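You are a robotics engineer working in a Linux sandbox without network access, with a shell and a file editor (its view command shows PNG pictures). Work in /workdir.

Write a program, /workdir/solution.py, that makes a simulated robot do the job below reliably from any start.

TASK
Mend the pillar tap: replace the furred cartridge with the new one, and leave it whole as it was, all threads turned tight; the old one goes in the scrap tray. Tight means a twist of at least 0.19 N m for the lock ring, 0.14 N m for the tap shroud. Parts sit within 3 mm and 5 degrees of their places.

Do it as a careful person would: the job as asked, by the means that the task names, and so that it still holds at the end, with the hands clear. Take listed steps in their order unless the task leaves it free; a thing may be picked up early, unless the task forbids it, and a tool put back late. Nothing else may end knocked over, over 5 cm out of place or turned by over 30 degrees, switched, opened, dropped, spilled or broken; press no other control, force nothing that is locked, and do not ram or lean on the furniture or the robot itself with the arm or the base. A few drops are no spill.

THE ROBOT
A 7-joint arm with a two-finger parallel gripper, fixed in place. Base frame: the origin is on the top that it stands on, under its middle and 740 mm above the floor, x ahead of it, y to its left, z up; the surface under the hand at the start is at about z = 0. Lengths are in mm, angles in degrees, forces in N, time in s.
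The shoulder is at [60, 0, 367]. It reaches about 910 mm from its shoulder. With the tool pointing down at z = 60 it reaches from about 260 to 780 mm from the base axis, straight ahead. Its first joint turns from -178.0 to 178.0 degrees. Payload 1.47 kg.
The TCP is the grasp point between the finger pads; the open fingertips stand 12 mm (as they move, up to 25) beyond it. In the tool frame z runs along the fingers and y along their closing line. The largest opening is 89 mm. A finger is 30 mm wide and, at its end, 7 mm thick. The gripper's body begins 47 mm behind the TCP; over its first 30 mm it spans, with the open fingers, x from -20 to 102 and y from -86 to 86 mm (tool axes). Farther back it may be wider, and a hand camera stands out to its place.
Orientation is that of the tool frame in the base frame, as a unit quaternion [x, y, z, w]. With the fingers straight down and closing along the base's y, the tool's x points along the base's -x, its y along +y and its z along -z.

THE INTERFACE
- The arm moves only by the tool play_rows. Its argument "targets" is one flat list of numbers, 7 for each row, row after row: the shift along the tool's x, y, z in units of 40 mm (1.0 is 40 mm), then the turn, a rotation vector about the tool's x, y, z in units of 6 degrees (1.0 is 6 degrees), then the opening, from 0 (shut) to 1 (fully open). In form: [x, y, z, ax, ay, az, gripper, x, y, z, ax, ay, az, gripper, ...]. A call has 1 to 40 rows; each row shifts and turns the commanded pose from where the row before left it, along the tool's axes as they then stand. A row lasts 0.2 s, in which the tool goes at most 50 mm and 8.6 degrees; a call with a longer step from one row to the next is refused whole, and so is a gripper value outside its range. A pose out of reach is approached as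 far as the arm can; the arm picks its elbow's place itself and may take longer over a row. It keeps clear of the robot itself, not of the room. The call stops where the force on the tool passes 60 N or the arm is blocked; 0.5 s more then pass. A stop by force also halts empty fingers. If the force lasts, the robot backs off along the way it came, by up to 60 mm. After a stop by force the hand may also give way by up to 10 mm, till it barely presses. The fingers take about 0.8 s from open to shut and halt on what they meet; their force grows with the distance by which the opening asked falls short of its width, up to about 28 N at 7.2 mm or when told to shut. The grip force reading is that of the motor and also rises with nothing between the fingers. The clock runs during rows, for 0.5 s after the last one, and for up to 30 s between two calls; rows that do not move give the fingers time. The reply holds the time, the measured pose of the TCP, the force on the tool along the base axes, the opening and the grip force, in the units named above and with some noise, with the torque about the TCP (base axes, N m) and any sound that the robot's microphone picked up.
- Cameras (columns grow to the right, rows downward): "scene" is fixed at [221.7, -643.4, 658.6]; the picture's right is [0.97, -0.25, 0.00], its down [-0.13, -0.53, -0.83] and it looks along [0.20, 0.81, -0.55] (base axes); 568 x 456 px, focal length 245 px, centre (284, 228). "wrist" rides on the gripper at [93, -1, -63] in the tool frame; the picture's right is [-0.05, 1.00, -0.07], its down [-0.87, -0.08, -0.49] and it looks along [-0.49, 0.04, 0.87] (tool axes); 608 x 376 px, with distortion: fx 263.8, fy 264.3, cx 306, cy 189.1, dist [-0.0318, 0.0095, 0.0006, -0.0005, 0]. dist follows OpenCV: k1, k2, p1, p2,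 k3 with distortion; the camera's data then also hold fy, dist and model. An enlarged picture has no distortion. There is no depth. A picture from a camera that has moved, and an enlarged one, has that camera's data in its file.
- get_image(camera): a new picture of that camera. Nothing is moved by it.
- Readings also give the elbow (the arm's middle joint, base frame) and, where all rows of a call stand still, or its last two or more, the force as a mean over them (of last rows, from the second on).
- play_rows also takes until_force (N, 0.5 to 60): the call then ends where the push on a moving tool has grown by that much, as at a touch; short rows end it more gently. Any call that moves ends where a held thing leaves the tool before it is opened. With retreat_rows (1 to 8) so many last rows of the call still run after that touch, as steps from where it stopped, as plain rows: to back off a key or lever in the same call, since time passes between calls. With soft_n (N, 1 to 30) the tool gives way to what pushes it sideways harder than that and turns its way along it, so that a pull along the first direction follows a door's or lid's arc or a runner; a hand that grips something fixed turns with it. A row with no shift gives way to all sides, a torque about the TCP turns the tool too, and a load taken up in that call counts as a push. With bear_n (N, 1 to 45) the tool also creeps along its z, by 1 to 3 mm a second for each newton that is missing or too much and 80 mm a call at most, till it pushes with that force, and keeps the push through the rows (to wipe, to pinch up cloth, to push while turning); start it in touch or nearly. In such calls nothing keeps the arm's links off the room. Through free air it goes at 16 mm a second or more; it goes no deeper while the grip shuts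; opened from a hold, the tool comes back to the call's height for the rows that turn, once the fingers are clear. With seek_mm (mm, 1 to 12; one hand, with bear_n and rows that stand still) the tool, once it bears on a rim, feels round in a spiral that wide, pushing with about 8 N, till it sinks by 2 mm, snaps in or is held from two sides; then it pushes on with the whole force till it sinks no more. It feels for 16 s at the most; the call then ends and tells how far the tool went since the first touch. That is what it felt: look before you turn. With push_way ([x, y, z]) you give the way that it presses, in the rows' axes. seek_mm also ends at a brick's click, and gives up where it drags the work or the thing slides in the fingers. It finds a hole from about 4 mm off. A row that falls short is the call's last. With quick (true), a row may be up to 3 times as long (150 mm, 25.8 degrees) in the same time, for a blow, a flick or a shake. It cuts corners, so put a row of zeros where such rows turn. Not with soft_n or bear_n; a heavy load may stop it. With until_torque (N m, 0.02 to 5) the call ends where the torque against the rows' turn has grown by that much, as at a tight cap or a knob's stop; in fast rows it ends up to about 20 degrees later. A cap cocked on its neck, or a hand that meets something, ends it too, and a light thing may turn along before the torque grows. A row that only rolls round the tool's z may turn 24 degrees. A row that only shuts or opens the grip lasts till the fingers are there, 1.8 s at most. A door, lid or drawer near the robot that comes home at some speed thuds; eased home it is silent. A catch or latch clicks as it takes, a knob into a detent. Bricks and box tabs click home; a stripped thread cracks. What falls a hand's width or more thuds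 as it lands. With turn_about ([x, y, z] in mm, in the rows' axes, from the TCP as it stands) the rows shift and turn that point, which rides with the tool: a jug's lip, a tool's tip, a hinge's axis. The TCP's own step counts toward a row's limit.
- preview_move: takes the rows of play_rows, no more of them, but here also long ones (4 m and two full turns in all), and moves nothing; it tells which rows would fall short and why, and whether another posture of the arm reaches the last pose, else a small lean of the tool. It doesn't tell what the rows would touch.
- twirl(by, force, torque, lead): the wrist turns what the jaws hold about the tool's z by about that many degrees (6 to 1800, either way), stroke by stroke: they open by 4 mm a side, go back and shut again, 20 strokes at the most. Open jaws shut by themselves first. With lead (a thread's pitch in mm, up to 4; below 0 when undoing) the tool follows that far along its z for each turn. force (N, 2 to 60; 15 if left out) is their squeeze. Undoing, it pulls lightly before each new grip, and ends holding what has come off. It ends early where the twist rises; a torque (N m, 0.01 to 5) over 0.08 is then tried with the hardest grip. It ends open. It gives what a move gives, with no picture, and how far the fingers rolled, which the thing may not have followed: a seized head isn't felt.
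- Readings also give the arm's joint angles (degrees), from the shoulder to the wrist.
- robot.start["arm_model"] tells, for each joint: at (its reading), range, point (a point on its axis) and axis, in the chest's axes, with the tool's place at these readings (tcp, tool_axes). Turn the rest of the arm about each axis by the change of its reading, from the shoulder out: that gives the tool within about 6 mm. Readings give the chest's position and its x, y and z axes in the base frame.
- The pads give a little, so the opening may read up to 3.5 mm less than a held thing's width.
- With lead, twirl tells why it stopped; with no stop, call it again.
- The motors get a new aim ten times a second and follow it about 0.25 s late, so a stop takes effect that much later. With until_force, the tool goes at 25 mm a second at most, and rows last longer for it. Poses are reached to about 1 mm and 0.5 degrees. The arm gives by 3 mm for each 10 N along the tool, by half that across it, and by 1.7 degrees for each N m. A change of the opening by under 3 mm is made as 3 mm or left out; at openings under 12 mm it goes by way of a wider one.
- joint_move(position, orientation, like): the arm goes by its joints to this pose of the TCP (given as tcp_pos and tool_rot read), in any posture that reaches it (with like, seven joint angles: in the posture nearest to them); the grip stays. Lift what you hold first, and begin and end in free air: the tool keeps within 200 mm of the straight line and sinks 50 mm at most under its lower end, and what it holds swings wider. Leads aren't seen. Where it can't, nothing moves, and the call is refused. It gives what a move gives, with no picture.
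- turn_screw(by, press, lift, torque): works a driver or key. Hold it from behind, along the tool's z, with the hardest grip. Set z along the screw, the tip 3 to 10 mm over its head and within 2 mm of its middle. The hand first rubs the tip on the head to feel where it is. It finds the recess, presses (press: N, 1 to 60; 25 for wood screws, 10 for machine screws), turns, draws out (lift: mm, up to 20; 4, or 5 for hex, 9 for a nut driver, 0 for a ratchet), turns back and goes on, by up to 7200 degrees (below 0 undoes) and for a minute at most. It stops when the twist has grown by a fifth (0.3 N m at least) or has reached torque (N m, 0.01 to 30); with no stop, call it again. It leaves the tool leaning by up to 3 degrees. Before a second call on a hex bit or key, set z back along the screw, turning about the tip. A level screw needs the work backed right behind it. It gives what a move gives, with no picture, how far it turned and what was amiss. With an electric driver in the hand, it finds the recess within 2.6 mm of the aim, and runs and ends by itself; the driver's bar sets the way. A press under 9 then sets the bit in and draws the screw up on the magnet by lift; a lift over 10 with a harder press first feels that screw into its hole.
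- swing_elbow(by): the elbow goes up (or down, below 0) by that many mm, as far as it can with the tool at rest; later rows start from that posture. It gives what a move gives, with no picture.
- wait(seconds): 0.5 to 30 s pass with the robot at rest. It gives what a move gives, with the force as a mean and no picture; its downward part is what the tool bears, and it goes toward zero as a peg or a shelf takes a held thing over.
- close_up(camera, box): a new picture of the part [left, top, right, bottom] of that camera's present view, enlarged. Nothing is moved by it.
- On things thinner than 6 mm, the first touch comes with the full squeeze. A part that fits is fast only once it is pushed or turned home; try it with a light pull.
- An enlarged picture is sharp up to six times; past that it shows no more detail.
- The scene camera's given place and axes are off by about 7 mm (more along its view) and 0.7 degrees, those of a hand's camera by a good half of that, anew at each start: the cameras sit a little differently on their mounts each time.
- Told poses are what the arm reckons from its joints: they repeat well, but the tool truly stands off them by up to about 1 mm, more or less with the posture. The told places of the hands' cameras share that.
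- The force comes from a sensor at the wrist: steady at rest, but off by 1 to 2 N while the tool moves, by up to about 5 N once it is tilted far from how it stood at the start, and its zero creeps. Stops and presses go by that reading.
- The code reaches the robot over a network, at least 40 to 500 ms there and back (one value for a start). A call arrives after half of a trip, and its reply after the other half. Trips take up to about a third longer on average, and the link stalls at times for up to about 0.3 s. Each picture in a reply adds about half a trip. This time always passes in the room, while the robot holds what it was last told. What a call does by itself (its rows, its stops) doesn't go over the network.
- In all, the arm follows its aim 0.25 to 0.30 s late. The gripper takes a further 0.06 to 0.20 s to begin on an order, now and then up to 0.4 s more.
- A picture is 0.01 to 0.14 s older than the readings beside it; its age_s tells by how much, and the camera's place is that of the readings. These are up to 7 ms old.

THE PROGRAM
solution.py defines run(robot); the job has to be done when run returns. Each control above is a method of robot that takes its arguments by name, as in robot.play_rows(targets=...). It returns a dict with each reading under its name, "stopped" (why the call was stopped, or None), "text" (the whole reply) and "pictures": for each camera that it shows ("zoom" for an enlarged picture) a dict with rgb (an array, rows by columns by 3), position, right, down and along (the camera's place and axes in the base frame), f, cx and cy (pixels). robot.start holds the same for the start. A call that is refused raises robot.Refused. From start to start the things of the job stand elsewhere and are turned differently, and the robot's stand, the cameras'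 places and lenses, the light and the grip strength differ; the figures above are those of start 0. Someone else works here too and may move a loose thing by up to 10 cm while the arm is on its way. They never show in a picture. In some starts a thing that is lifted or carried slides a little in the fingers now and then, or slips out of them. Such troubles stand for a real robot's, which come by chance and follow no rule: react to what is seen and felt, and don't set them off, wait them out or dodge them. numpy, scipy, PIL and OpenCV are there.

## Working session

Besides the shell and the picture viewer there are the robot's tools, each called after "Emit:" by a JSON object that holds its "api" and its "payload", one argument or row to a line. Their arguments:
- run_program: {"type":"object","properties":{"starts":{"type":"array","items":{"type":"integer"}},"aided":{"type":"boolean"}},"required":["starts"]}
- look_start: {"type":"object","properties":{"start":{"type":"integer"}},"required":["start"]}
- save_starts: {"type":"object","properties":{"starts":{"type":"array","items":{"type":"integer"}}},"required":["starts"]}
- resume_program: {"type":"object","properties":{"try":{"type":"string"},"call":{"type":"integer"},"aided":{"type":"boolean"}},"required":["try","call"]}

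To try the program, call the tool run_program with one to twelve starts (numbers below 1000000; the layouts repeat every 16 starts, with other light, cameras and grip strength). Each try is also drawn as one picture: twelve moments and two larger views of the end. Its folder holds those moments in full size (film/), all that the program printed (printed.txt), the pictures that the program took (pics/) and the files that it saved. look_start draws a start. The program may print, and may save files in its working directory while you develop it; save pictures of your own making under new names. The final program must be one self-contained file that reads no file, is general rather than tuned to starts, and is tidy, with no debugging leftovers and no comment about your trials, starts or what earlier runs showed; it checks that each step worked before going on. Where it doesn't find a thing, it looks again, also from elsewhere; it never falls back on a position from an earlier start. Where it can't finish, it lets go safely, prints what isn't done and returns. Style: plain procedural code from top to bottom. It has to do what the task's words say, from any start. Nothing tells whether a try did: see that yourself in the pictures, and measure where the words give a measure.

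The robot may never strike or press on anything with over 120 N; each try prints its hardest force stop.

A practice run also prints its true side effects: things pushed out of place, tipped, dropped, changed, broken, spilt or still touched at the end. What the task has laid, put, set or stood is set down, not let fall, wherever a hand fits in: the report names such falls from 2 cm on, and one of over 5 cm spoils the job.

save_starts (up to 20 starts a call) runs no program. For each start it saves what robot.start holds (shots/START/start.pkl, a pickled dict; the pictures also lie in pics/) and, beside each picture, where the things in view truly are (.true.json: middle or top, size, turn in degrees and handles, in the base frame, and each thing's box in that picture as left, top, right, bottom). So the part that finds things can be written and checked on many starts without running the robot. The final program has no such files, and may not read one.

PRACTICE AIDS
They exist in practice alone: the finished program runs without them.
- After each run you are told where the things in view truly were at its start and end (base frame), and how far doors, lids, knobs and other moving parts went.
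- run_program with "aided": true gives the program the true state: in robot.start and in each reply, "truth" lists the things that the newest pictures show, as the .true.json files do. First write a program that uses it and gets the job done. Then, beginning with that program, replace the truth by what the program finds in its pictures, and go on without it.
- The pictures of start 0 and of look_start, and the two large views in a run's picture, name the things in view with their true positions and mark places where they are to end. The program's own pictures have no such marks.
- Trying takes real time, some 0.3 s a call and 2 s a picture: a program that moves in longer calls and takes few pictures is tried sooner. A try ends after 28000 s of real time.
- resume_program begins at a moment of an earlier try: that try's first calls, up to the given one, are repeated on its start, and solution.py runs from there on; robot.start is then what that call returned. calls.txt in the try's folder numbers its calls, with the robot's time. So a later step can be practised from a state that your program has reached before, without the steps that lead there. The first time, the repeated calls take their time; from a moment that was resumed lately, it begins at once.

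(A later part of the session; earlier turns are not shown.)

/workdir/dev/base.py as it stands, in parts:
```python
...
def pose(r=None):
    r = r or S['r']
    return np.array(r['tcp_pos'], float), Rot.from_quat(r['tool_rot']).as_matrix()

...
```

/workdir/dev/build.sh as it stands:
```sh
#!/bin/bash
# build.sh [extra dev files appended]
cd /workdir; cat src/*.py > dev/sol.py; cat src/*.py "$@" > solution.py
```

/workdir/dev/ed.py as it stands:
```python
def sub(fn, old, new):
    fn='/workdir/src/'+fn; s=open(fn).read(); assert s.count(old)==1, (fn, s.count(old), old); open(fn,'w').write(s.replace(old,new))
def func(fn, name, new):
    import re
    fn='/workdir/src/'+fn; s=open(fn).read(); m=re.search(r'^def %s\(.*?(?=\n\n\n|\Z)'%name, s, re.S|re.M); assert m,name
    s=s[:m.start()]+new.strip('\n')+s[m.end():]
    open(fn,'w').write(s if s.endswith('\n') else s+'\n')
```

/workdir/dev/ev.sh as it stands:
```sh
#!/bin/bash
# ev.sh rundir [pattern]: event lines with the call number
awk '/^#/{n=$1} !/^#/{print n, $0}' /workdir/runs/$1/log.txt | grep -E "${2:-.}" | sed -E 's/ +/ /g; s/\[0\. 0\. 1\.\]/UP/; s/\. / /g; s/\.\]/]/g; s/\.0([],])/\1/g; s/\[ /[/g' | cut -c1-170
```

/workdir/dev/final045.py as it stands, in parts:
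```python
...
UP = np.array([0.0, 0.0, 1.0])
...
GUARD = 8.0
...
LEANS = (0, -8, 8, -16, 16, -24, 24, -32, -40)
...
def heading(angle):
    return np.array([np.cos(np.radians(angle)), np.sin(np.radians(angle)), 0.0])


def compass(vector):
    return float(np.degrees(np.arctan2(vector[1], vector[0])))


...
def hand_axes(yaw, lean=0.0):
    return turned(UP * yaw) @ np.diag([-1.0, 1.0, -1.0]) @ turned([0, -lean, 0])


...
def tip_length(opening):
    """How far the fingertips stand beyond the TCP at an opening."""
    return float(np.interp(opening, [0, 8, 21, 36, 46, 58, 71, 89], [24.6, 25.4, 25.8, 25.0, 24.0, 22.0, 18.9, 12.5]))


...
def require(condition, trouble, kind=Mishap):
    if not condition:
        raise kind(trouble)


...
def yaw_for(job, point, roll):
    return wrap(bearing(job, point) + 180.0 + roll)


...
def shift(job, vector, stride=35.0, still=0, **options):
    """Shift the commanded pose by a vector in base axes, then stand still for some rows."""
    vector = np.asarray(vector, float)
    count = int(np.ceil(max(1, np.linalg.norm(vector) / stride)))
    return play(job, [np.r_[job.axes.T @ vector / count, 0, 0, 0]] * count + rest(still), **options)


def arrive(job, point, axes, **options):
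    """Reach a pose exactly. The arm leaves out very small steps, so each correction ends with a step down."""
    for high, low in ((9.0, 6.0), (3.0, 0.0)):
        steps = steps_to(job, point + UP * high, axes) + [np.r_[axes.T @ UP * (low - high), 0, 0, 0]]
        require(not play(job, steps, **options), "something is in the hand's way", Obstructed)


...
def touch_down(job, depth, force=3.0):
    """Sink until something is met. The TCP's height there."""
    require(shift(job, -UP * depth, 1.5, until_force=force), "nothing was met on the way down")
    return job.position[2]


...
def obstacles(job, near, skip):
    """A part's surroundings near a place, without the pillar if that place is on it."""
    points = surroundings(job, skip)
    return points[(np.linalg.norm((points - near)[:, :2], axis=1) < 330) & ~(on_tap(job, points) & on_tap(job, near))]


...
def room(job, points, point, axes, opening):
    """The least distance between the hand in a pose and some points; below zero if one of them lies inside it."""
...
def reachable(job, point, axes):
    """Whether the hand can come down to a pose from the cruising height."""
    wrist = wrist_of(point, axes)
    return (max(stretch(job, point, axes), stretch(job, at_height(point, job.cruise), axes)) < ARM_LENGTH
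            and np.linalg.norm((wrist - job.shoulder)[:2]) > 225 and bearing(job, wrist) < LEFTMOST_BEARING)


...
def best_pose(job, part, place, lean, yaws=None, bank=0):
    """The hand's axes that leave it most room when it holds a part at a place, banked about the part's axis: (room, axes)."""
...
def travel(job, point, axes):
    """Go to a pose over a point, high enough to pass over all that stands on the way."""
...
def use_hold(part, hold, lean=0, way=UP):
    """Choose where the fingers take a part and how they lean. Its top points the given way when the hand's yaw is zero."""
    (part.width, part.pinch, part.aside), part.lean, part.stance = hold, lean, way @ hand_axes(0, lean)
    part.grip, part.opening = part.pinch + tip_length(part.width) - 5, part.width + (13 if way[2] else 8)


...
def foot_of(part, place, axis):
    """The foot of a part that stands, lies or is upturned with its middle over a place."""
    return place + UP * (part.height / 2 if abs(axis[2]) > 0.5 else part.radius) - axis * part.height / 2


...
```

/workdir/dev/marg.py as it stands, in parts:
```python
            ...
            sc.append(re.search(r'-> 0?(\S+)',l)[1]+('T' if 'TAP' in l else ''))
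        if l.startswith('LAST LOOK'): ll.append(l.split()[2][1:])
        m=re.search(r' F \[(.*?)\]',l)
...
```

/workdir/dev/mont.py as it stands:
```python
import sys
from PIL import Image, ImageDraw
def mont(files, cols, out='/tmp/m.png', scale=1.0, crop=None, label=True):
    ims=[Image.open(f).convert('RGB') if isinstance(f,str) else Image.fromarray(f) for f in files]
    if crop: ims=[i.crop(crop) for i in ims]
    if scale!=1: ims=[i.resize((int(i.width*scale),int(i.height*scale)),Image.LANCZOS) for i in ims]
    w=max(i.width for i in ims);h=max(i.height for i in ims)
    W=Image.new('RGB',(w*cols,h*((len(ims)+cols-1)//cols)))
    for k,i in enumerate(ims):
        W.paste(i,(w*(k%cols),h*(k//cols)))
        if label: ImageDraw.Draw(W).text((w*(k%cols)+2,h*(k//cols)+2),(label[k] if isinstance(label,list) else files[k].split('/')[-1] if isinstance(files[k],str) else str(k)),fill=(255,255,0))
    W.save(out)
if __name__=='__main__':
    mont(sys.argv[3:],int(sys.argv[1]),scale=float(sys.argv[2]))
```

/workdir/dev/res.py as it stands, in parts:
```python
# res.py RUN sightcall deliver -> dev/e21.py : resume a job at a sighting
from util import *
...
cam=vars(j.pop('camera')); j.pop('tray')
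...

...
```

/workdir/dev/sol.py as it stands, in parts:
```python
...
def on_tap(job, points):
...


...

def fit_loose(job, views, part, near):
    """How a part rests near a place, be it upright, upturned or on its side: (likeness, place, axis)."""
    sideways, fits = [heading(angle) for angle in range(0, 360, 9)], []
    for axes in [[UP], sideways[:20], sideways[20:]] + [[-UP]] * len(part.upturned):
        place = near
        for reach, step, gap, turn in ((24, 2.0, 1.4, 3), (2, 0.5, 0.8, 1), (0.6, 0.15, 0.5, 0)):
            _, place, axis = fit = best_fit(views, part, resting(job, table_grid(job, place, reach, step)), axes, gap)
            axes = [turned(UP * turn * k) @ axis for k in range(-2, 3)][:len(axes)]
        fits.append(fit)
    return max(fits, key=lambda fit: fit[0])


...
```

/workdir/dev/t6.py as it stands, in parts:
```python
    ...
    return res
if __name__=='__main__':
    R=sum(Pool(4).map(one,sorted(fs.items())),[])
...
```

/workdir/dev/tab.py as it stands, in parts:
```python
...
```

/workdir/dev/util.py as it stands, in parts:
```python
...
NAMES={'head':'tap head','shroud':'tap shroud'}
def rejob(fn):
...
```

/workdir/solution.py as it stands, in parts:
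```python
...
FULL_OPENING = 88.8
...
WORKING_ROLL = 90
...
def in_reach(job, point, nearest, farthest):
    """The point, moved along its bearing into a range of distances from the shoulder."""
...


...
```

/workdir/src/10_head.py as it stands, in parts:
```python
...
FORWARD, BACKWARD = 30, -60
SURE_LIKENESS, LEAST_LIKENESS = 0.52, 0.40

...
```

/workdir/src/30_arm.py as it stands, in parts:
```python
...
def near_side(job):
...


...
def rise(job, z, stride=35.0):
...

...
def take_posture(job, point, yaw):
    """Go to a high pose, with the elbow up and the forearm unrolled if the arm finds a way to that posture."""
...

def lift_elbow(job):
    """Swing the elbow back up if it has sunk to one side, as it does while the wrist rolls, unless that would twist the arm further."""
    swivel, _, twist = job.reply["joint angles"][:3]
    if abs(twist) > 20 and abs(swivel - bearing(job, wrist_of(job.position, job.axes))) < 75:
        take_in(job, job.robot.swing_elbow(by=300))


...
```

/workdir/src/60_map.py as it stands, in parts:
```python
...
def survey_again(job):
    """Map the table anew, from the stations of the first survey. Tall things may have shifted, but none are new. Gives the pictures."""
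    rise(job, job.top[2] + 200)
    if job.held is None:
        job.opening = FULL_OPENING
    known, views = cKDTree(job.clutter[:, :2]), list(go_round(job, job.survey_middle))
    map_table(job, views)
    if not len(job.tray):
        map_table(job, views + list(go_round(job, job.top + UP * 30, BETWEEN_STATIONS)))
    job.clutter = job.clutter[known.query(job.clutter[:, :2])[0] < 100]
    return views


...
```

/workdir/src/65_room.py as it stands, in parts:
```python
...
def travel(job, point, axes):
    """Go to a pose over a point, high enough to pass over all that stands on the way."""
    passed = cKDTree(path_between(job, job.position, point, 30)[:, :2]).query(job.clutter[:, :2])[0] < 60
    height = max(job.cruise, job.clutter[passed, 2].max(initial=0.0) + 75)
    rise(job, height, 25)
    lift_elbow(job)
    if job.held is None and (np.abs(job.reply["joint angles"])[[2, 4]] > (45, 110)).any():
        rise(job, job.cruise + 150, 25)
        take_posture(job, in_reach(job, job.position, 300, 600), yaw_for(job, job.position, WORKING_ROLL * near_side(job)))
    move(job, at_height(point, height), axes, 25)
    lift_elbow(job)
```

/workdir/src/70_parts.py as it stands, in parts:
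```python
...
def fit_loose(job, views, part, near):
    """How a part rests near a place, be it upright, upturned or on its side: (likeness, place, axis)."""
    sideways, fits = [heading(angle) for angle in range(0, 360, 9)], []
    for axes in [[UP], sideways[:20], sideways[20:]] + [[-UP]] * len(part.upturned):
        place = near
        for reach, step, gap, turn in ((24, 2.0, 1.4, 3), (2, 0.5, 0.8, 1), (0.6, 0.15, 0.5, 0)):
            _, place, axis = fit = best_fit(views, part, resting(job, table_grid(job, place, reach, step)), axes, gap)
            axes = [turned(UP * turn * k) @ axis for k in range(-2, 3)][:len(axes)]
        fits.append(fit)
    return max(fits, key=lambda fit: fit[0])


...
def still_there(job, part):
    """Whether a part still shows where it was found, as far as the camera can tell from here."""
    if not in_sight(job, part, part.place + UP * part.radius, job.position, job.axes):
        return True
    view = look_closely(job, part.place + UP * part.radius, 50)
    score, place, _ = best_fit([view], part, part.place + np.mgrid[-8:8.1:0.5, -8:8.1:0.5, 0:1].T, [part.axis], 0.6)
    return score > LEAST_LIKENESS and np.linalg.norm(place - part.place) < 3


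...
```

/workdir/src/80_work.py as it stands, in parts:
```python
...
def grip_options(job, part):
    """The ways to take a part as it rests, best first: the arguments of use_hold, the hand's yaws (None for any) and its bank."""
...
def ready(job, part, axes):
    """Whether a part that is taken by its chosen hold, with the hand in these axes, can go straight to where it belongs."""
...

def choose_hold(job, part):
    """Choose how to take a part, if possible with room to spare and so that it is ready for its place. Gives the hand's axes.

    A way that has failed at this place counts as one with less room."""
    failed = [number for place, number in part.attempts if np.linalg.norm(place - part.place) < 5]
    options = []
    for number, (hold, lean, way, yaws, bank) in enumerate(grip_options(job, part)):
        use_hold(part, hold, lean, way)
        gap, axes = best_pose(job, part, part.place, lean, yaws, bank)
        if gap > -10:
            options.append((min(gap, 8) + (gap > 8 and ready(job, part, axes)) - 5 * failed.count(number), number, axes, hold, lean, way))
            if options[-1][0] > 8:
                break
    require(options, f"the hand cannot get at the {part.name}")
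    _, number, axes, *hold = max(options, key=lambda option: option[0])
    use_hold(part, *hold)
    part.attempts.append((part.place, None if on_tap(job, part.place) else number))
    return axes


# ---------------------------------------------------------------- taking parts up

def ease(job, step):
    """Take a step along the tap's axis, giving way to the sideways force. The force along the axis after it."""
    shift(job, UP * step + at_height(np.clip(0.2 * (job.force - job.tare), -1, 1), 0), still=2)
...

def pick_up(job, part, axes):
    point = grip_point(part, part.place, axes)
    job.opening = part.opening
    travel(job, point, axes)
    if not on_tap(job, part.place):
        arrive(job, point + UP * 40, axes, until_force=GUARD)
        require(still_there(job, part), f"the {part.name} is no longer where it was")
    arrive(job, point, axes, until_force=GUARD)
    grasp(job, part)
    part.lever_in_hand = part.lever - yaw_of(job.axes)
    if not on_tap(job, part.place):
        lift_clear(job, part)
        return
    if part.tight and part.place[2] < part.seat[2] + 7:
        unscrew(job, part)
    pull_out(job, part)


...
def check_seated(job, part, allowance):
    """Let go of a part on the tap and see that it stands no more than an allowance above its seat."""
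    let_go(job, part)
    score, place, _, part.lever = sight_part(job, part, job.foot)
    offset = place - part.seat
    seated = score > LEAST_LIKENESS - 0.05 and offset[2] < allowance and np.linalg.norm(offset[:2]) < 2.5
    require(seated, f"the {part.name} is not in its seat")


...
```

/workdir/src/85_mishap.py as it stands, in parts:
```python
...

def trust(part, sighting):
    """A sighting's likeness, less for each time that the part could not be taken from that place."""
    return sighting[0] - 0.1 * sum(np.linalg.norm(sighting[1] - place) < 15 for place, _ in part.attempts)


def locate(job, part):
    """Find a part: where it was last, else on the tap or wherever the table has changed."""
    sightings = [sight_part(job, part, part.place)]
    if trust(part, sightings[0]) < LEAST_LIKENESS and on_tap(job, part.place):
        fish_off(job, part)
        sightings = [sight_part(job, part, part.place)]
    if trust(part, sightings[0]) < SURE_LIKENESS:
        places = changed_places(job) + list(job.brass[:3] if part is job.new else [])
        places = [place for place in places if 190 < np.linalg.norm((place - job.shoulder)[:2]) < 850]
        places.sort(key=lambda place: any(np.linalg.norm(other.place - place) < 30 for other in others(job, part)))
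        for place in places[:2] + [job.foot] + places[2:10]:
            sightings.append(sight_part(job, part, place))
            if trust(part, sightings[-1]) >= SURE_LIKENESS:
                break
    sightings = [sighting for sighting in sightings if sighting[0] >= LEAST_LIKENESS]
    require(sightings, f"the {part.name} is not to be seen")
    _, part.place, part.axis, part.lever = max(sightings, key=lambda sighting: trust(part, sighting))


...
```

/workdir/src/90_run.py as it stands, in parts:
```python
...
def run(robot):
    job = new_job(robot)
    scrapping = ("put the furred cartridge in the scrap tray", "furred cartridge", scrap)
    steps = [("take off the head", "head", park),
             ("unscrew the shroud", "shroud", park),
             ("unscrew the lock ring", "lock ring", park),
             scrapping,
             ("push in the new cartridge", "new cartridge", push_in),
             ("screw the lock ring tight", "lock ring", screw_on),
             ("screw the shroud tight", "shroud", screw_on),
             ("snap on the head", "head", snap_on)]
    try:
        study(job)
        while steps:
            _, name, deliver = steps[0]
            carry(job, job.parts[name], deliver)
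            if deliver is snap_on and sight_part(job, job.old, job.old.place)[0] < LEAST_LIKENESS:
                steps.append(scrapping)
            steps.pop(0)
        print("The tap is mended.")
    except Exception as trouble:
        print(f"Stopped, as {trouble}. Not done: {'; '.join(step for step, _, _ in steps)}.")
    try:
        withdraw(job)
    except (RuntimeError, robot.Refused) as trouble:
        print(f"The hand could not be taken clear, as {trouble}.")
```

View /tmp/m.png

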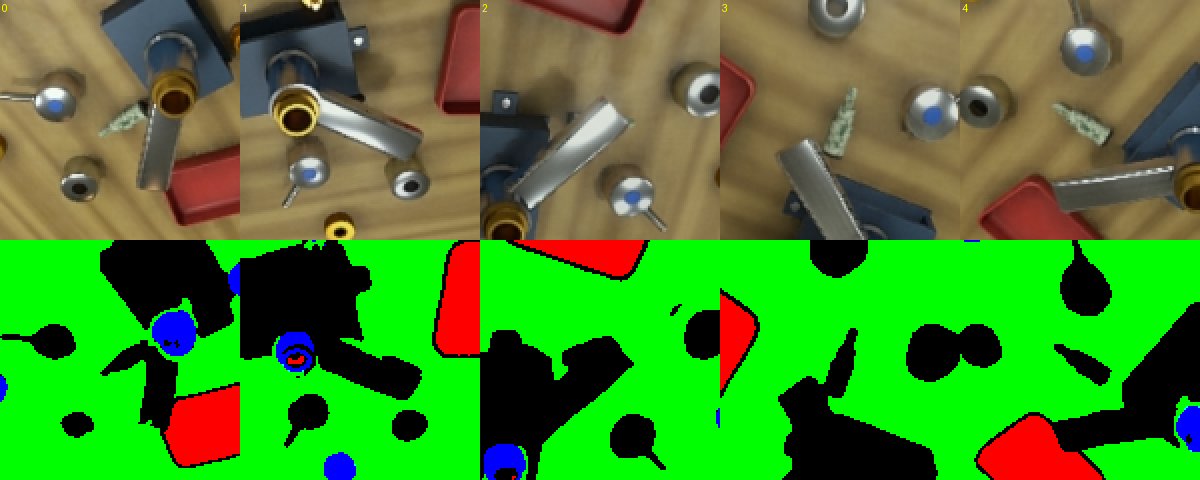

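```bash
cd /workdir; cat runs/03[2-9]*/log.txt runs/04*/log.txt 2>/dev/null | grep -A1 "^LAST LOOK" | grep -v '^--' | paste - - | sed -E 's/ +/ /g; s/LAST LOOK //; s/STILL_THERE //' | sort -n | head -32 | cut -c1-70 | paste - - ; cat > dev/t9.py <<'EOF'
from util import *
import sol,inspect,time
from multiprocessing import Pool
src=inspect.getsource(sol.fit_loose).replace('(24, 2.0','(36, 2.0').replace('def fit_loose','def wide'); exec(src,sol.__dict__)
def one(fn):
    try: job=rejob(fn)
    except Exception as e: return None
    d=job.d; p=job.parts[d['name']]; t=d['truth'].get(NAMES.get(p.name,p.name))
    if on_tap(job,d['near']) or not t: return None
    t0=time.process_time(); a=fit_loose(job,job.views,p,d['near']); t1=time.process_time(); b=sol.wide(job,job.views,p,d['near']); t2=time.process_time()
    e=lambda f:round(float(np.linalg.norm((f[1]-t['centre'])[:2])))
    return fn[5:].replace('/sight',':')[:-4],p.name,round(float(a[0]),2),e(a),round(float(b[0]),2),e(b),t1-t0,t2-t1
if __name__=='__main__':
    runs={f.split('/')[1] for f in glob.glob('runs/0*/survey*.pkl') if int(f[5:8]) in (35,36,37,41,42,43,44)}
    fs=[f for r in sorted(runs) for f in sorted(glob.glob('runs/%s/sight*.pkl'%r))[:9]]
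    R=[r for r in Pool(2).map(one,fs,1) if r]; pickle.dump(R,open('/tmp/R.pkl','wb'))
    print(len(R),np.mean([r[6:] for r in R],0))
    for r in R:
        if abs(r[2]-r[4])>0.015 and r[4]>0.345: print(r[:6])
    ok=lambda r,k:r[k]<(21 if r[1]=='head' else 6)
    for k in (2,4):
        T=np.array([r[k] for r in R if ok(r,k+1)]); F=np.array([r[k] for r in R if not ok(r,k+1)]); print(len(T),np.sort(T)[:8],len(F),np.sort(F)[::-1][:16])
EOF
OMP_NUM_THREADS=1 OPENBLAS_NUM_THREADS=1 python3 dev/t9.py
```

```text
0.11 [5.5 4. 0. ]	shroud 0.0	0.12 [7.5 8. 0. ]	head 0.0
0.13 [2.5 8. 0. ]	shroud 0.0	0.14 [-6. 8. 0.]	head 0.0
0.14 [-7. 0. 0.]	lock ring 0.0	0.14 [1. 0. 0.]	lock ring 0.0
0.15 [4.5 6. 0. ]	shroud 0.0	0.35 [ 0.5 -6.5 0. ]	head 0.0
0.56 [ 1. -0.5 0. ]	head 1.0	0.56 [0. 0. 0.]	furred cartridge 1.0
0.56 [0. 0. 0.]	furred cartridge 1.0	0.56 [0.5 1. 0. ]	head 1.0
0.57 [-0.5 0. 0. ]	furred cartridge 1.0	0.57 [0. 0. 0.]	furred cartridge 1.0
0.57 [1. 0. 0.]	head 1.0	0.58 [-0.5 0. 0. ]	furred cartridge 1.0
0.58 [0. 0. 0.]	new cartridge 1.0	0.58 [0. 0. 0.]	new cartridge 1.0
0.59 [0.5 0.5 0. ]	head 1.0	0.59 [0.5 0.5 0. ]	new cartridge 1.0
0.59 [1. 0. 0.]	head 1.0	0.60 [ 0.5 -0.5 0. ]	new cartridge 1.0
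0.60 [-0.5 -0.5 0. ]	new cartridge 1.0	0.60 [-0.5 0. 0. ]	shroud 1.0
0.60 [-0.5 0.5 0. ]	furred cartridge 1.0	0.60 [1. 0. 0.]	new cartridge 1.0
0.61 [ 0. -0.5 0. ]	head 1.0	0.61 [ 0. -0.5 0. ]	head 1.0
0.61 [ 0. -0.5 0. ]	head 1.0	0.61 [ 0.5 -0.5 0. ]	new cartridge 1.0
0.61 [-0.5 -0.5 0. ]	new cartridge 1.0	0.61 [-0.5 -1. 0. ]	head 1.0
219 [0.86 1.76]
('035_start14:0104', 'new cartridge', 0.32, 33, 0.41, 24)
('035_start14:0129', 'new cartridge', 0.53, 6, 0.6, 1)
('035_start14:0282', 'new cartridge', 0.46, 9, 0.68, 1)
('035_start6:0281', 'new cartridge', 0.4, 28, 0.47, 6)
('036_start68:0253', 'new cartridge', 0.44, 11, 0.59, 2)
('037_start13:0192', 'shroud', 0.31, 23, 0.36, 10)
('037_start60:0186', 'shroud', 0.45, 1409, 0.51, 1417)
('037_start9:0108', 'head', 0.29, 832, 0.37, 841)
('041_start71:0342', 'new cartridge', 0.37, 31, 0.41, 9)
('043_start86:0174', 'head', 0.3, 896, 0.35, 905)
('043_start91:0257', 'new cartridge', 0.27, 43, 0.35, 28)
('044_start101:0356', 'new cartridge', 0.25, 41, 0.39, 34)
153 [0.34 0.34 0.5  0.5  0.51 0.53 0.53 0.54] 66 [0.53 0.47 0.46 0.45 0.44 0.41 0.4  0.4  0.4  0.37 0.36 0.35 0.34 0.32 0.32 0.31]
157 [0.29 0.34 0.34 0.5  0.5  0.51 0.53 0.53] 62 [0.51 0.47 0.47 0.41 0.41 0.41 0.4  0.4  0.39 0.37 0.36 0.36 0.36 0.35 0.35 0.34]
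```

```bash
cd /workdir && cat > dev/t.py <<'EOF'
from ed import *
sub('70_parts.py', '((24, 2.0, 1.4, 3)', '((36, 2.0, 1.4, 3)')
sub('10_head.py', 'SURE_LIKENESS, LEAST_LIKENESS = 0.52, 0.40', 'SURE_LIKENESS, FAIR_LIKENESS, LEAST_LIKENESS = 0.52, 0.40, 0.35')
sub('80_work.py', 'score > LEAST_LIKENESS - 0.05 and', 'score > LEAST_LIKENESS and')
sub('85_mishap.py', 'trust(part, sightings[0]) < LEAST_LIKENESS and', 'trust(part, sightings[0]) < FAIR_LIKENESS and')
sub('90_run.py', '[0] < LEAST_LIKENESS:', '[0] < FAIR_LIKENESS:')
EOF
grep -q FAIR_LIKENESS src/10_head.py || python3 dev/t.py; dev/build.sh; grep -n LIKENESS solution.py | cut -c1-140; python3 dev/res.py 044_start101 173 scrap && sed -i -E "s/part = job.parts\['new cartridge'\]; part.place = np.array\(.*\)/part = job.old; part.place = np.array([433, 248, -8.8]); job.head.place = np.array([409.5, 149.7, -8.8]); job.head.lever = -97; job.ring.place = np.array([489, 59, -8.8]); job.parts['shroud'].place = np.array([529, 169, -8.8]); job.new.place = np.array([333, 347, -8.8])/" dev/e21.py && tail -2 dev/e21.py | cut -c1-120 && dev/build.sh dev/log.py dev/e21.py; sed -n 228,233p runs/046_start101/calls.txt
```

```text
27:SURE_LIKENESS, FAIR_LIKENESS, LEAST_LIKENESS = 0.52, 0.40, 0.35
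933:    return score > LEAST_LIKENESS and np.linalg.norm(place - part.place) < 3
1164:    seated = score > LEAST_LIKENESS and offset[2] < allowance and np.linalg.norm(offset[:2]) < 2.5
1244:    if trust(part, sightings[0]) < FAIR_LIKENESS and on_tap(job, part.place):
1247:    if trust(part, sightings[0]) < SURE_LIKENESS:
1253:            if trust(part, sightings[-1]) >= SURE_LIKENESS:
1255:    sightings = [sighting for sighting in sightings if sighting[0] >= LEAST_LIKENESS]
1371:            if deliver is snap_on and sight_part(job, job.old, job.old.place)[0] < FAIR_LIKENESS:
    part = job.old; part.place = np.array([433, 248, -8.8]); job.head.place = np.array([409.5, 149.7, -8.8]); job.head.l
    locate(job, part); carry(job, part, scrap); withdraw(job)
228 432.9 s play_rows
229 433.1 s close_up
230 435.6 s play_rows
231 437.9 s play_rows
232 438.8 s play_rows
233 439.0 s get_image
```

Emit:
{"api": "resume_program", "payload": {
  "try": "046_start101",
  "call": 232,
  "aided": true
}}

```text
start 101: the program ran to its end; ended at 3340 s after 1832 calls; force stops 0; side effects: old cartridge was dropped, not set down; picture: runs/047_start101/film.png
truly, at the start (base frame, mm): new cartridge middle [333.0, 347.0, 24.0], turned 176.0 degrees; tap shroud middle [340.0, 269.0, 124.0], turned -150.0 degrees; tap head middle [350.0, 254.0, 159.0], turned 33.0 degrees; scrap tray top [529.0, 336.0, -5.0], turned -75.0 degrees; shampoo flask middle [298.0, 54.0, 51.0], turned 10.0 degrees
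truly, at the end (base frame, mm): new cartridge middle [333.0, 347.0, 24.0], turned 176.0 degrees; lock ring middle [489.0, 59.0, -1.0], turned 173.0 degrees; tap shroud middle [529.0, 169.0, 8.0], turned 65.0 degrees; tap head middle [407.0, 130.0, 9.0], turned -7.0 degrees; furred cartridge middle [555.0, 292.0, 6.0], turned 120.0 degrees; scrap tray top [544.0, 335.0, -5.0], turned -70.0 degrees; shampoo flask middle [298.0, 54.0, 51.0], turned 10.0 degrees; scrap tray middle [544.0, 335.0, 4.0], turned -70.0 degrees; leaflet middle [217.0, 503.0, 121.0], turned 43.0 degrees; hand wash flask middle [41.0, 281.0, 51.0], turned 56.0 degrees
Trying again, as the furred cartridge slipped
Trying again, as something is in the hand's way
Trying again, as a pose is out of the arm's reach
Trying again, as something is in the hand's way
Trying again, as something is in the hand's way
Trying again, as the furred cartridge is not in the fingers
Trying again, as something is in the hand's way
Trying again, as the furred cartridge is not in the fingers
Trying again, as something is in the hand's way
FAILED Mishap('the furred cartridge is not in the fingers') ['carry', 'pick_up', 'grasp', 'require'] 139
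```

```bash
cd /workdir && dev/build.sh; dev/ev.sh 047_start101 'CHOOSE|STILL|LAST|-> 0\.[4-9]' | cut -c1-150 | head -60; grep -E "left the tool|STOP|stopped|grasp>set_jaws" runs/047_start101/log.txt | sed -E 's/ J \[[^]]*\]//' | cut -c1-230 | head -20
```

```text
#24 SIGHT furred cartridge [433 248 -9] -> 0.44 [446.2 221.6 -8.8] [0.6 -0.8 0 ] true [446, 221, 2] 37.0 90
#164 SIGHT furred cartridge [446 222 -9] -> 0.44 [446 221.6 -8.8] [0.6 -0.8 0 ] true [446, 221, 2] 37.0 90
#302 CHOOSE_HOLD furred cartridge (8, 68, -83)
#307 LAST LOOK 0.52 [0 -0.5 0 ]
#307 STILL_THERE furred cartridge 1.0
#329 SIGHT furred cartridge [550 301 -9] -> 0.60 [551.6 292.4 -4.8] [0.87 0.5 0 ] true [552, 291, 6] 120.0 90
#329 CHOOSE_HOLD furred cartridge (-8, 68, -1)
#334 LAST LOOK 0.65 [0.5 -0.5 0 ]
#334 STILL_THERE furred cartridge 1.0
#347 SIGHT new cartridge [333 347 -9] -> 0.67 [332.8 347.5 -8.8] UP true [333, 347, 24] 176.0 0
#356 SIGHT lock ring [489 59 -9] -> 0.74 [490 59.4 -8.8] UP true [489, 59, -1] 173.0 0
#365 SIGHT shroud [529 169 -9] -> 0.61 [529.6 169.8 -8.8] UP true [529, 169, 8] 65.0 0
#377 SIGHT head [410 150 -9] -> 0.59 [409.5 148.7 -8.8] UP lever -40.0 true [407, 130, 9] -7.0 0
#391 SIGHT furred cartridge [552 292 -5] -> 0.59 [552.3 292.8 -4.8] [0.87 0.5 0 ] true [552, 292, 6] 119.0 90
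#421 SIGHT furred cartridge [552 292 -5] -> 0.59 [552.3 292.8 -4.8] [0.87 0.5 0 ] true [552, 292, 6] 119.0 90
#449 SIGHT furred cartridge [538 285 -5] -> 0.60 [552.1 293.2 -4.8] [0.87 0.48 0 ] true [552, 292, 6] 119.0 90
#582 CHOOSE_HOLD furred cartridge (0, 68, -2)
#586 LAST LOOK 0.66 [0 -0.5 0 ]
#586 STILL_THERE furred cartridge 1.0
#599 SIGHT new cartridge [333 348 -9] -> 0.68 [332.8 347.5 -8.8] UP true [333, 347, 24] 176.0 0
#608 SIGHT lock ring [490 59 -9] -> 0.75 [489.8 59.2 -8.8] UP true [489, 59, -1] 173.0 0
#617 SIGHT shroud [530 170 -9] -> 0.60 [529.5 169.7 -8.8] UP true [529, 169, 8] 65.0 0
#629 SIGHT head [410 149 -9] -> 0.59 [409.4 148.8 -8.8] UP lever -40.2 true [407, 130, 9] -7.0 0
#644 SIGHT furred cartridge [552 293 -5] -> 0.60 [553.1 293.2 -4.8] [0.87 0.5 0 ] true [553, 292, 6] 119.0 90
#673 SIGHT furred cartridge [538 285 -5] -> 0.60 [553.2 293.2 -4.8] [0.87 0.5 0 ] true [553, 292, 6] 119.0 90
#801 CHOOSE_HOLD furred cartridge (8, 68, -1)
#806 LAST LOOK 0.67 [0 0 0]
#806 STILL_THERE furred cartridge 1.0
#819 SIGHT new cartridge [333 348 -9] -> 0.67 [332.8 347.5 -8.8] UP true [333, 347, 24] 176.0 0
#828 SIGHT lock ring [490 59 -9] -> 0.74 [489.6 59.2 -8.8] UP true [489, 59, -1] 173.0 0
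#838 SIGHT shroud [530 170 -9] -> 0.61 [529.6 169.8 -8.8] UP true [529, 169, 8] 65.0 0
#853 SIGHT head [409 149 -9] -> 0.59 [409.4 148.7 -8.8] UP lever -40.0 true [407, 130, 9] -7.0 0
#869 SIGHT furred cartridge [553 293 -5] -> 0.60 [554.1 292.8 -4.8] [0.87 0.48 0 ] true [554, 292, 6] 119.0 90
#897 SIGHT furred cartridge [541 285 -5] -> 0.59 [554.2 292.7 -4.8] [0.87 0.48 0 ] true [554, 292, 6] 119.0 90
#1024 CHOOSE_HOLD furred cartridge (0, 41, 90)
#1109 SIGHT furred cartridge [541 285 -5] -> 0.60 [554.4 292.5 -4.8] [0.87 0.5 0 ] true [554, 292, 6] 119.0 90
#1214 CHOOSE_HOLD furred cartridge (-16, 33, 89)
#1219 LAST LOOK 0.66 [0 0 0]
#1219 STILL_THERE furred cartridge 1.0
#1234 SIGHT new cartridge [333 348 -9] -> 0.68 [333 347.6 -8.8] UP true [333, 347, 24] 176.0 0
#1243 SIGHT lock ring [490 59 -9] -> 0.74 [489.8 59.2 -8.8] UP true [489, 59, -1] 173.0 0
#1254 SIGHT shroud [530 170 -9] -> 0.59 [529.8 169.7 -8.8] UP true [529, 169, 8] 65.0 0
#1269 SIGHT head [409 149 -9] -> 0.59 [409.4 148.8 -8.8] UP lever -40.0 true [407, 130, 9] -7.0 0
#1282 SIGHT furred cartridge [554 293 -5] -> 0.59 [554.1 292.8 -4.8] [0.87 0.48 0 ] true [554, 292, 6] 120.0 90
#1312 SIGHT furred cartridge [547 288 -5] -> 0.60 [554.4 292.7 -4.8] [0.87 0.48 0 ] true [554, 292, 6] 120.0 90
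#1428 CHOOSE_HOLD furred cartridge (0, 41, 90)
#1493 SIGHT furred cartridge [538 285 -5] -> 0.60 [554.4 293 -4.8] [0.87 0.48 0 ] true [554, 292, 6] 120.0 90
#1609 CHOOSE_HOLD furred cartridge (0, 68, -2)
#1614 LAST LOOK 0.65 [0.5 -0.5 0 ]
#1614 STILL_THERE furred cartridge 1.0
#1631 SIGHT new cartridge [333 348 -9] -> 0.68 [333 347.6 -8.8] UP true [333, 347, 24] 176.0 0
#1641 SIGHT lock ring [490 59 -9] -> 0.74 [490 59.4 -8.8] UP true [489, 59, -1] 173.0 0
#1651 SIGHT shroud [530 170 -9] -> 0.60 [529.6 169.5 -8.8] UP true [529, 169, 8] 65.0 0
#1668 SIGHT head [409 149 -9] -> 0.59 [409.5 149 -8.8] UP lever -40.0 true [407, 130, 9] -7.0 0
#1684 SIGHT furred cartridge [554 293 -5] -> 0.60 [555.2 292.5 -4.8] [0.87 0.5 0 ] true [555, 292, 6] 120.0 90
#1715 SIGHT furred cartridge [541 285 -5] -> 0.60 [554.9 292.5 -4.8] [0.87 0.5 0 ] true [555, 292, 6] 120.0 90
#1824 CHOOSE_HOLD furred cartridge (0, 41, 90)
#312 936 _run>carry>pick_up>grasp>set_jaws p [468.8, 191.9, 22.2] y127.0 F [-0.3, 0.1, 0.2] T 0.0 w 8.1   | furred cartridge [446, 222, 2] y37 t90 in(-35,0,25)
#317 945 _run>carry>scrap>over_tray>travel>move p [550.6, 301.0, 236.8] y105.1 F [-0.4, 0.1, 0.3] T -0.04 w 0.0 thud stopped in row 7: the held thing left the tool; the commanded pose is  | furred cartridge [562, 296, 10] y-78 t84
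#318 946 _run>carry>recover p [550.5, 301.0, 236.8] y105.1 F [-0.3, 0.1, 0.2] T -0.03 w 0.0  stopped in row 1: the held thing left the tool; the commanded pose is  | furred cartridge [552, 291, 6] y120 t90; scrap tray [542, 334, 4
#336 982 _run>carry>pick_up>arrive p [580.8, 309.3, 40.2] y-150.1 F [-0.1, 0.2, 1.1] T -0.03 w 15.9  stopped in row 2: the force on the tool changed by as much as was aske | furred cartridge [552, 292, 6] y119 t90 in(-38,1,29)
#406 1098 _run>carry>locate>changed_places>survey_again>survey_again>go_round>move p [333.8, 155.1, 392.0] y88.7 F [-0.8, 0.0, -0.4] T -0.04 w 88.8  stopped in row 10: the arm was blocked (arm near the robot's body); th | 
#588 1366 _run>carry>pick_up>arrive p [583.2, 311.1, 41.9] y-151.0 F [-0.7, 0.2, 0.3] T -0.04 w 15.5  stopped in row 2: the force on the tool changed by as much as was aske | furred cartridge [553, 292, 6] y119 t90 in(-36,2,36); s
#808 1697 _run>carry>pick_up>arrive p [587.1, 313.1, 43.7] y-149.9 F [-0.7, -0.8, 0.9] T -0.07 w 15.9  stopped in row 2: the force on the tool changed by as much as was aske | furred cartridge [554, 292, 6] y120 t90 in(-34,2,43); 
#1032 2043 _run>carry>pick_up>grasp>set_jaws p [339.6, 270.0, 154.6] y-46.2 F [-0.8, -0.2, -0.4] T -0.06 w 0.0   | 
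#1221 2349 _run>carry>pick_up>arrive p [555.5, 291.7, 37.5] y-60.2 F [-2.0, -0.8, 1.6] T -0.13 w 74.0  stopped in row 2: the force on the tool changed by as much as was aske | furred cartridge [554, 292, 6] y120 t90 in(-8,-1,31)
#1434 2693 _run>carry>pick_up>grasp>set_jaws p [339.8, 268.8, 154.3] y-46.2 F [-1.1, -0.4, 0.4] T -0.07 w 0.0   | 
#1616 2995 _run>carry>pick_up>arrive p [586.1, 310.4, 42.1] y-150.9 F [-0.4, 0.2, 1.1] T -0.06 w 15.5  stopped in row 2: the force on the tool changed by as much as was aske | furred cartridge [555, 292, 6] y120 t90 in(-36,1,36); 
#1830 3336 _run>carry>pick_up>grasp>set_jaws p [339.0, 270.6, 154.4] y-45.9 F [-0.9, -0.5, 0.4] T -0.07 w 0.0   | 
```

```bash
cd /workdir && dev/lg.sh 047_start101 390 407 J | sed -E 's/_run>carry>//; s/locate>changed_places>survey_again>survey_again>//; s/ F .* J/ J/' | cut -c1-120; cat > dev/t.py <<'EOF'
from ed import *
func('80_work.py', 'choose_hold', '''
def choose_hold(job, part):
    """Choose how to take a part, if possible with room to spare and so that it is ready for its place. Gives the hand's axes.

    A way that has failed at this place counts as one with less room. Gives None if the part should be dragged out first."""
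    failed = [number for place, number in part.attempts if np.linalg.norm(place - part.place) < 5]
    options = []
    for number, (hold, lean, way, yaws, bank) in enumerate(grip_options(job, part)):
        use_hold(part, hold, lean, way)
        gap, axes = best_pose(job, part, part.place, lean, yaws, bank)
        if gap > -10:
            options.append((min(gap, 8) + (gap > 8 and ready(job, part, axes)) - 5 * failed.count(number), number, axes, hold, lean, way))
            if options[-1][0] > 8:
                break
    would_topple = abs(part.axis[2]) * part.height > 2 * part.radius
    if (len(failed) % 2 or not options) and not would_topple and not on_tap(job, part.place):
        part.attempts.append((part.place, None))
        return None
    require(options, f"the hand cannot get at the {part.name}")
    _, number, axes, *hold = max(options, key=lambda option: option[0])
    use_hold(part, *hold)
    part.attempts.append((part.place, None if on_tap(job, part.place) else number))
    return axes
''')
sub('85_mishap.py', '''def trust(part, sighting):''', '''def drag_out(job, part):
    """Press the shut fingertips lightly on a part that is hemmed in, and slide or roll it toward the open in short strokes."""
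    points, lying = obstacles(job, part.place, part), abs(part.axis[2]) < 0.5
    ways = np.array([heading(compass(part.axis) + turn) for turn in range(-90, 270, 180 if lying else 15)])
    way = ways[cKDTree(points[:, :2]).query((part.place + ways * 20)[:, :2])[0].argmax()]
    if lying:
        thickest = part.body[part.body[:, 0].argmax(), 1:].mean()
        top = foot_of(part, part.place, part.axis) + part.axis * thickest + UP * part.radius
    else:
        top = part.place + UP * part.height + way * part.radius / 2
    frames = [hand_axes(yaw_for(job, top, roll), lean) for lean in LEANS for roll in range(-150, 151, 10)]
    poses = [(top - axes @ [15 * np.sign(round(axes[2, 0], 3)), 0, tip_length(0)], axes) for axes in frames]
    poses = [pose for pose in poses if reachable(job, *pose)]
    require(poses, f"the hand cannot get at the {part.name}")
    point, axes = max(poses, key=lambda pose: min(room(job, points, *pose, 0), 8) - 20 * abs(pose[1][2, 0]))
    job.opening = 0
    travel(job, point, axes)
    for stroke in range(3):
        arrive(job, point + way * 7 * stroke + UP * 8, axes, until_force=GUARD)
        touch_down(job, 16)
        shift(job, way * 14, 2, bear_n=4)
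        shift(job, UP * 15)


def trust(part, sighting):''')
sub('85_mishap.py', 'sighting[0] - 0.1 * sum(', 'sighting[0] - 0.05 * sum(')
sub('90_run.py', '''            pick_up(job, part, axes)
''', '''            if axes is None:
                drag_out(job, part)
                continue
            pick_up(job, part, axes)
''')
EOF
grep -q "def drag_out" src/85_mishap.py || python3 dev/t.py; sed -i 's/np.array(\[433, 248, -8.8\])/np.array([552, 292, -4.8])/; s/    locate(job, part); carry/    carry/' dev/e21.py; cp dev/e21.py dev/e23.py; dev/build.sh dev/log.py dev/e23.py; head -3 runs/047_start101/calls.txt; awk '$2>940 && $2<952' runs/047_start101/calls.txt
```

```text
#390 1073 locate>sight_part>sight_part>travel>lift_elbow p [529.5,304.8,236.9] y-26.8 J [3,26,34,-17,57,-108] w 15.9 | 
#391 1074 locate>sight_part>sight_part p [529.4,304.8,236.8] y-26.8 J [3,26,34,-17,57,-108] w 15.9 | 
SIGHT furred cartridge [552. 292. -5.] -> 0.59 [552.3 292.8 -4.8] [0.87 0.5 0. ] true [552.0,292.0,6.0] 119.0 90
#393 1078 rise p [529.1,304.6,376.9] y-26.8 J [2,20,37,-12,77,-112] w 15.9 | 
#394 1080 go_round>move p [215.9,252.2,390.8] y8.1 J [17,-43,29,20,82,-151] w 88.8 | 
#395 1082 go_round p [216.3,252.7,390.9] y8.1 J [17,-43,29,19,82,-151] w 88.8 | 
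#397 1084 go_round>move p [287.0,381.2,393.1] y-64.4 J [-17,-20,66,19,76,-72] w 88.8 | 
#398 1085 go_round p [286.3,381.4,392.7] y-64.2 J [-17,-21,66,20,76,-73] w 88.8 | 
#400 1089 go_round>move p [429.6,356.1,392.1] y-136.1 J [-68,-27,96,26,80,-19] w 88.8 | 
#401 1090 go_round p [429.3,356.5,391.9] y-136.0 J [-68,-27,96,26,80,-19] w 88.8 | 
#403 1092 go_round>move p [449.6,211.2,391.9] y151.8 J [-62,-39,70,36,84,27] w 88.8 | 
#404 1093 go_round p [449.8,211.4,392.0] y152.0 J [-62,-39,70,36,84,26] w 88.8 | 
#406 1098 go_round>move p [333.8,155.1,392.0] y88.7 J [-15,-40,33,21,81,98] w 88.8 stopped in row 10: the
#407 1099 recover p [334.0,155.3,391.8] y88.9 J [-15,-40,33,21,81,98] w 88.8 | 
1 1.1 s play_rows
2 3.2 s joint_move
3 5.8 s play_rows
547 941.7 s play_rows
548 942.8 s swing_elbow
549 945.2 s play_rows
550 945.9 s play_rows
551 947.6 s play_rows
552 949.0 s swing_elbow
553 950.5 s play_rows
554 951.4 s play_rows
555 951.6 s close_up
```

```bash
cd /workdir && cat > dev/t.py <<'EOF'
from ed import *
sub('65_room.py', '''        rise(job, job.cruise + 150, 25)
        take_posture(job, in_reach(job, job.position, 300, 600), yaw_for(job, job.position, WORKING_ROLL * near_side(job)))
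''', '''        untwist_arm(job)
''')
sub('30_arm.py', '''def lift_elbow(job):''', '''def untwist_arm(job):
    rise(job, job.cruise + 150, 25)
    take_posture(job, in_reach(job, job.position, 300, 600), yaw_for(job, job.position, WORKING_ROLL * near_side(job)))


def lift_elbow(job):''')
sub('60_map.py', '''        job.opening = FULL_OPENING
''', '''        untwist_arm(job)
        job.opening = FULL_OPENING
''')
EOF
grep -q "def untwist_arm" src/30_arm.py || python3 dev/t.py; dev/build.sh dev/log.py dev/e23.py; python3 -m py_compile solution.py && echo built
```

```text
built
```

Emit:
{"api": "resume_program", "payload": {
  "try": "047_start101",
  "call": 551,
  "aided": true
}}

```text
start 101: the program ran to its end; ended at 4121 s after 1917 calls; force stops 0; side effects: old cartridge was dropped, not set down; picture: runs/048_start101/film.png
truly, at the start (base frame, mm): new cartridge middle [333.0, 347.0, 24.0], turned 176.0 degrees; tap shroud middle [340.0, 269.0, 124.0], turned -150.0 degrees; tap head middle [350.0, 254.0, 159.0], turned 33.0 degrees; scrap tray top [529.0, 336.0, -5.0], turned -75.0 degrees; shampoo flask middle [298.0, 54.0, 51.0], turned 10.0 degrees
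truly, at the end (base frame, mm): new cartridge middle [333.0, 347.0, 24.0], turned 176.0 degrees; lock ring middle [489.0, 59.0, -1.0], turned 173.0 degrees; tap shroud middle [529.0, 169.0, 8.0], turned 65.0 degrees; tap head middle [407.0, 130.0, 9.0], turned -7.0 degrees; furred cartridge middle [543.0, 353.0, 29.0], turned -6.0 degrees; scrap tray top [540.0, 336.0, -5.0], turned -71.0 degrees; shampoo flask middle [298.0, 54.0, 51.0], turned 10.0 degrees; scrap tray middle [540.0, 336.0, 4.0], turned -71.0 degrees; leaflet middle [217.0, 503.0, 121.0], turned 43.0 degrees; hand wash flask middle [41.0, 281.0, 51.0], turned 56.0 degrees
Trying again, as the furred cartridge is not in the fingers
Trying again, as the furred cartridge is not in the fingers
Trying again, as the furred cartridge is not in the fingers
Trying again, as the furred cartridge is not in the fingers
Trying again, as the furred cartridge is not in the fingers
Trying again, as the furred cartridge is not in the fingers
Trying again, as the furred cartridge is not in the fingers
Trying again, as the furred cartridge is not in the fingers
Trying again, as the furred cartridge is not in the fingers
FAILED Mishap('the furred cartridge is not in the fingers') ['carry', 'pick_up', 'grasp', 'require'] 139
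```

```bash
cd /workdir && head -2 runs/048_start101/log.txt | cut -c1-420; dev/ev.sh 048_start101 | cut -c1-170 | head -18; grep -h CHANGED runs/048_start101/log.txt | head -1 | cut -c1-500
```

```text
#1 950 _run p [550.7, 300.9, 236.8] y104.9 F [-0.2, 0.2, 0.1] T -0.03 J [4, 26, 28, -5, 53, 108] w 15.9   | new cartridge [333, 347, 24] y176 t0; lock ring [489, 59, -1] y173 t0; tap shroud [529, 169, 8] y65 t0; tap head [407, 130, 9] y-7 t0; furred cartridge [543, 353, 29] y-6 t0; scrap tray [540, 336, 4] y-71 t0; shampoo flask [298, 54, 51] y10 t0; leaflet [217, 503, 121] y43 t0
#2 951 _run>rise>shift p [550.3, 300.5, 376.0] y105.1 F [-0.1, 0.1, -0.2] T -0.02 J [5, 19, 28, -2, 73, 107] w 60.3   | 
#26 SIGHT furred cartridge [552 292 -5] -> 0.32 [547.4 281.6 -4.8] [0.99 0.16 0 ] true [543, 353, 29] -6.0 0
#44 CHANGED_PLACES [[330.9, 350.9, -8.8], [27.9, 260.9, -8.8], [717.9, 5.9, -8.8], [717.9, 47.9, -8.8], [717.9, 689.9, -8.8], [693.9, 26.9, -8.8], [741.9, 725.9, -8.8], [
#53 SIGHT furred cartridge [28 261 -9] -> 0.19 [38.9 263 -8.8] UP true [543, 353, 29] -6.0 0
#63 SIGHT furred cartridge [718 6 -9] -> 0.11 [698.3 43.5 -8.8] [-0.83 -0.56 0 ] true [543, 353, 29] -6.0 0
#80 SIGHT furred cartridge [340 270 -9] -> 0.37 TAP [0.5 -1 -2.5] UP true [543, 353, 29] -6.0 0
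#92 SIGHT furred cartridge [718 48 -9] -> 0.15 [713.1 38.2 -8.8] [-0.89 -0.45 0 ] true [543, 353, 29] -6.0 0
#103 SIGHT furred cartridge [694 27 -9] -> 0.14 [701.6 30.7 -8.8] [0.77 0.64 0 ] true [543, 353, 29] -6.0 0
#114 SIGHT furred cartridge [742 72 -9] -> 0.14 [756.5 69.3 -8.8] [-0.88 -0.47 0 ] true [543, 353, 29] -6.0 0
#125 SIGHT furred cartridge [748 42 -9] -> 0.14 [738.4 56 -8.8] [0.82 0.57 0 ] true [543, 353, 29] -6.0 0
#138 SIGHT furred cartridge [748 9 -9] -> 0.12 [770.9 44.5 -8.8] [0.74 -0.67 0 ] true [543, 353, 29] -6.0 0
#147 SIGHT furred cartridge [352 -210 -9] -> 0.13 [384 -173.9 -8.8] [0.86 0.52 0 ] true [543, 353, 29] -6.0 0
#156 SIGHT furred cartridge [355 -180 -9] -> 0.11 [390.4 -167.8 -8.8] [0.84 0.54 0 ] true [543, 353, 29] -6.0 0
#166 SIGHT furred cartridge [325 -195 -9] -> 0.10 [354.7 -190.5 -8.8] [-0.93 -0.36 0 ] true [543, 353, 29] -6.0 0
#166 CHOOSE_HOLD furred cartridge (0, 41, 90)
#191 SIGHT furred cartridge [340 269 93] -> 0.37 TAP [0.25 -1.25 -2.5 ] UP true [543, 353, 29] -6.0 0
#219 SIGHT furred cartridge [340 269 93] -> 0.37 TAP [0.5 0.5 -2.5] UP true [543, 353, 29] -6.0 0
#237 CHANGED_PLACES [[330.9, 347.9, -8.8], [27.9, 224.9, -8.8], [-23.1, 215.9, -8.8], [747.9, 731.9, -8.8], [744.9, 44.9, -8.8], [747.9, 8.9, -8.8], [696.9, 8.9, -8.8], [
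#246 SIGHT furred cartridge [28 225 -9] -> 0.28 [9.3 254.1 -8.8] [-0.99 -0.16 0 ] true [543, 353, 29] -6.0 0
CHANGED_PLACES  [[330.9, 350.9, -8.8], [27.9, 260.9, -8.8], [717.9, 5.9, -8.8], [717.9, 47.9, -8.8], [717.9, 689.9, -8.8], [693.9, 26.9, -8.8], [741.9, 725.9, -8.8], [741.9, 71.9, -8.8], [747.9, 41.9, -8.8], [747.9, 8.9, -8.8], [351.9, -210.1, -8.8], [354.9, -180.1, -8.8], [324.9, -195.1, -8.8], [804.9, 89.9, -8.8], [804.9, 695.9, -8.8], [795.9, 737.9, -8.8], [816.9, 122.9, -8.8], [-140.1, 203.9, -8.8], [762.9, 749.9, -8.8], [774.9, 26.9, -8.8], [-53.1, 215.9, -8.8], [-50.1, 182.9, -8.8], [-14.1
```

```bash
cd /workdir && cat dev/e15.py; cat > dev/t.py <<'EOF'
from ed import *
sub('85_mishap.py', 'if sighting[0] >= LEAST_LIKENESS]', 'if sighting[0] >= (FAIR_LIKENESS if on_tap(job, sighting[1]) else LEAST_LIKENESS)]')
EOF
python3 dev/t.py; dev/build.sh
```

```text
def _run(robot):
    job = new_job(robot); study(job); part = job.new
    rng = np.random.default_rng(int(abs(job.camera.f) * 1000) + 6)
    carry(job, job.head, park)
    carry(job, part, lambda job, part: None); home = at_height(job.brass[0], job.foot[2])
    for k in range(3):
        p = home + (job.foot - home) * rng.uniform(0, .25) + rng.normal(0, 15, 3)
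        axes = hand_axes(yaw_for(job, p, 90)); p = in_reach(job, p, 300, 690)
        job.held = None; travel(job, p, axes)
        let_go(job, part); play(job, rest(15)); look(job); play(job, rest(1)); part.place = at_height(p, job.foot[2])
        t = _true(part); _w('DROP', (p - job.foot).round(), '->', (np.array(t.get('centre', job.foot)) - job.foot).round(), t.get('tilt'))
        n = _L['n']
        carry(job, part, lambda job, part: None); print('recovered', k, 'calls', _L['n'] - n)
    withdraw(job)
```

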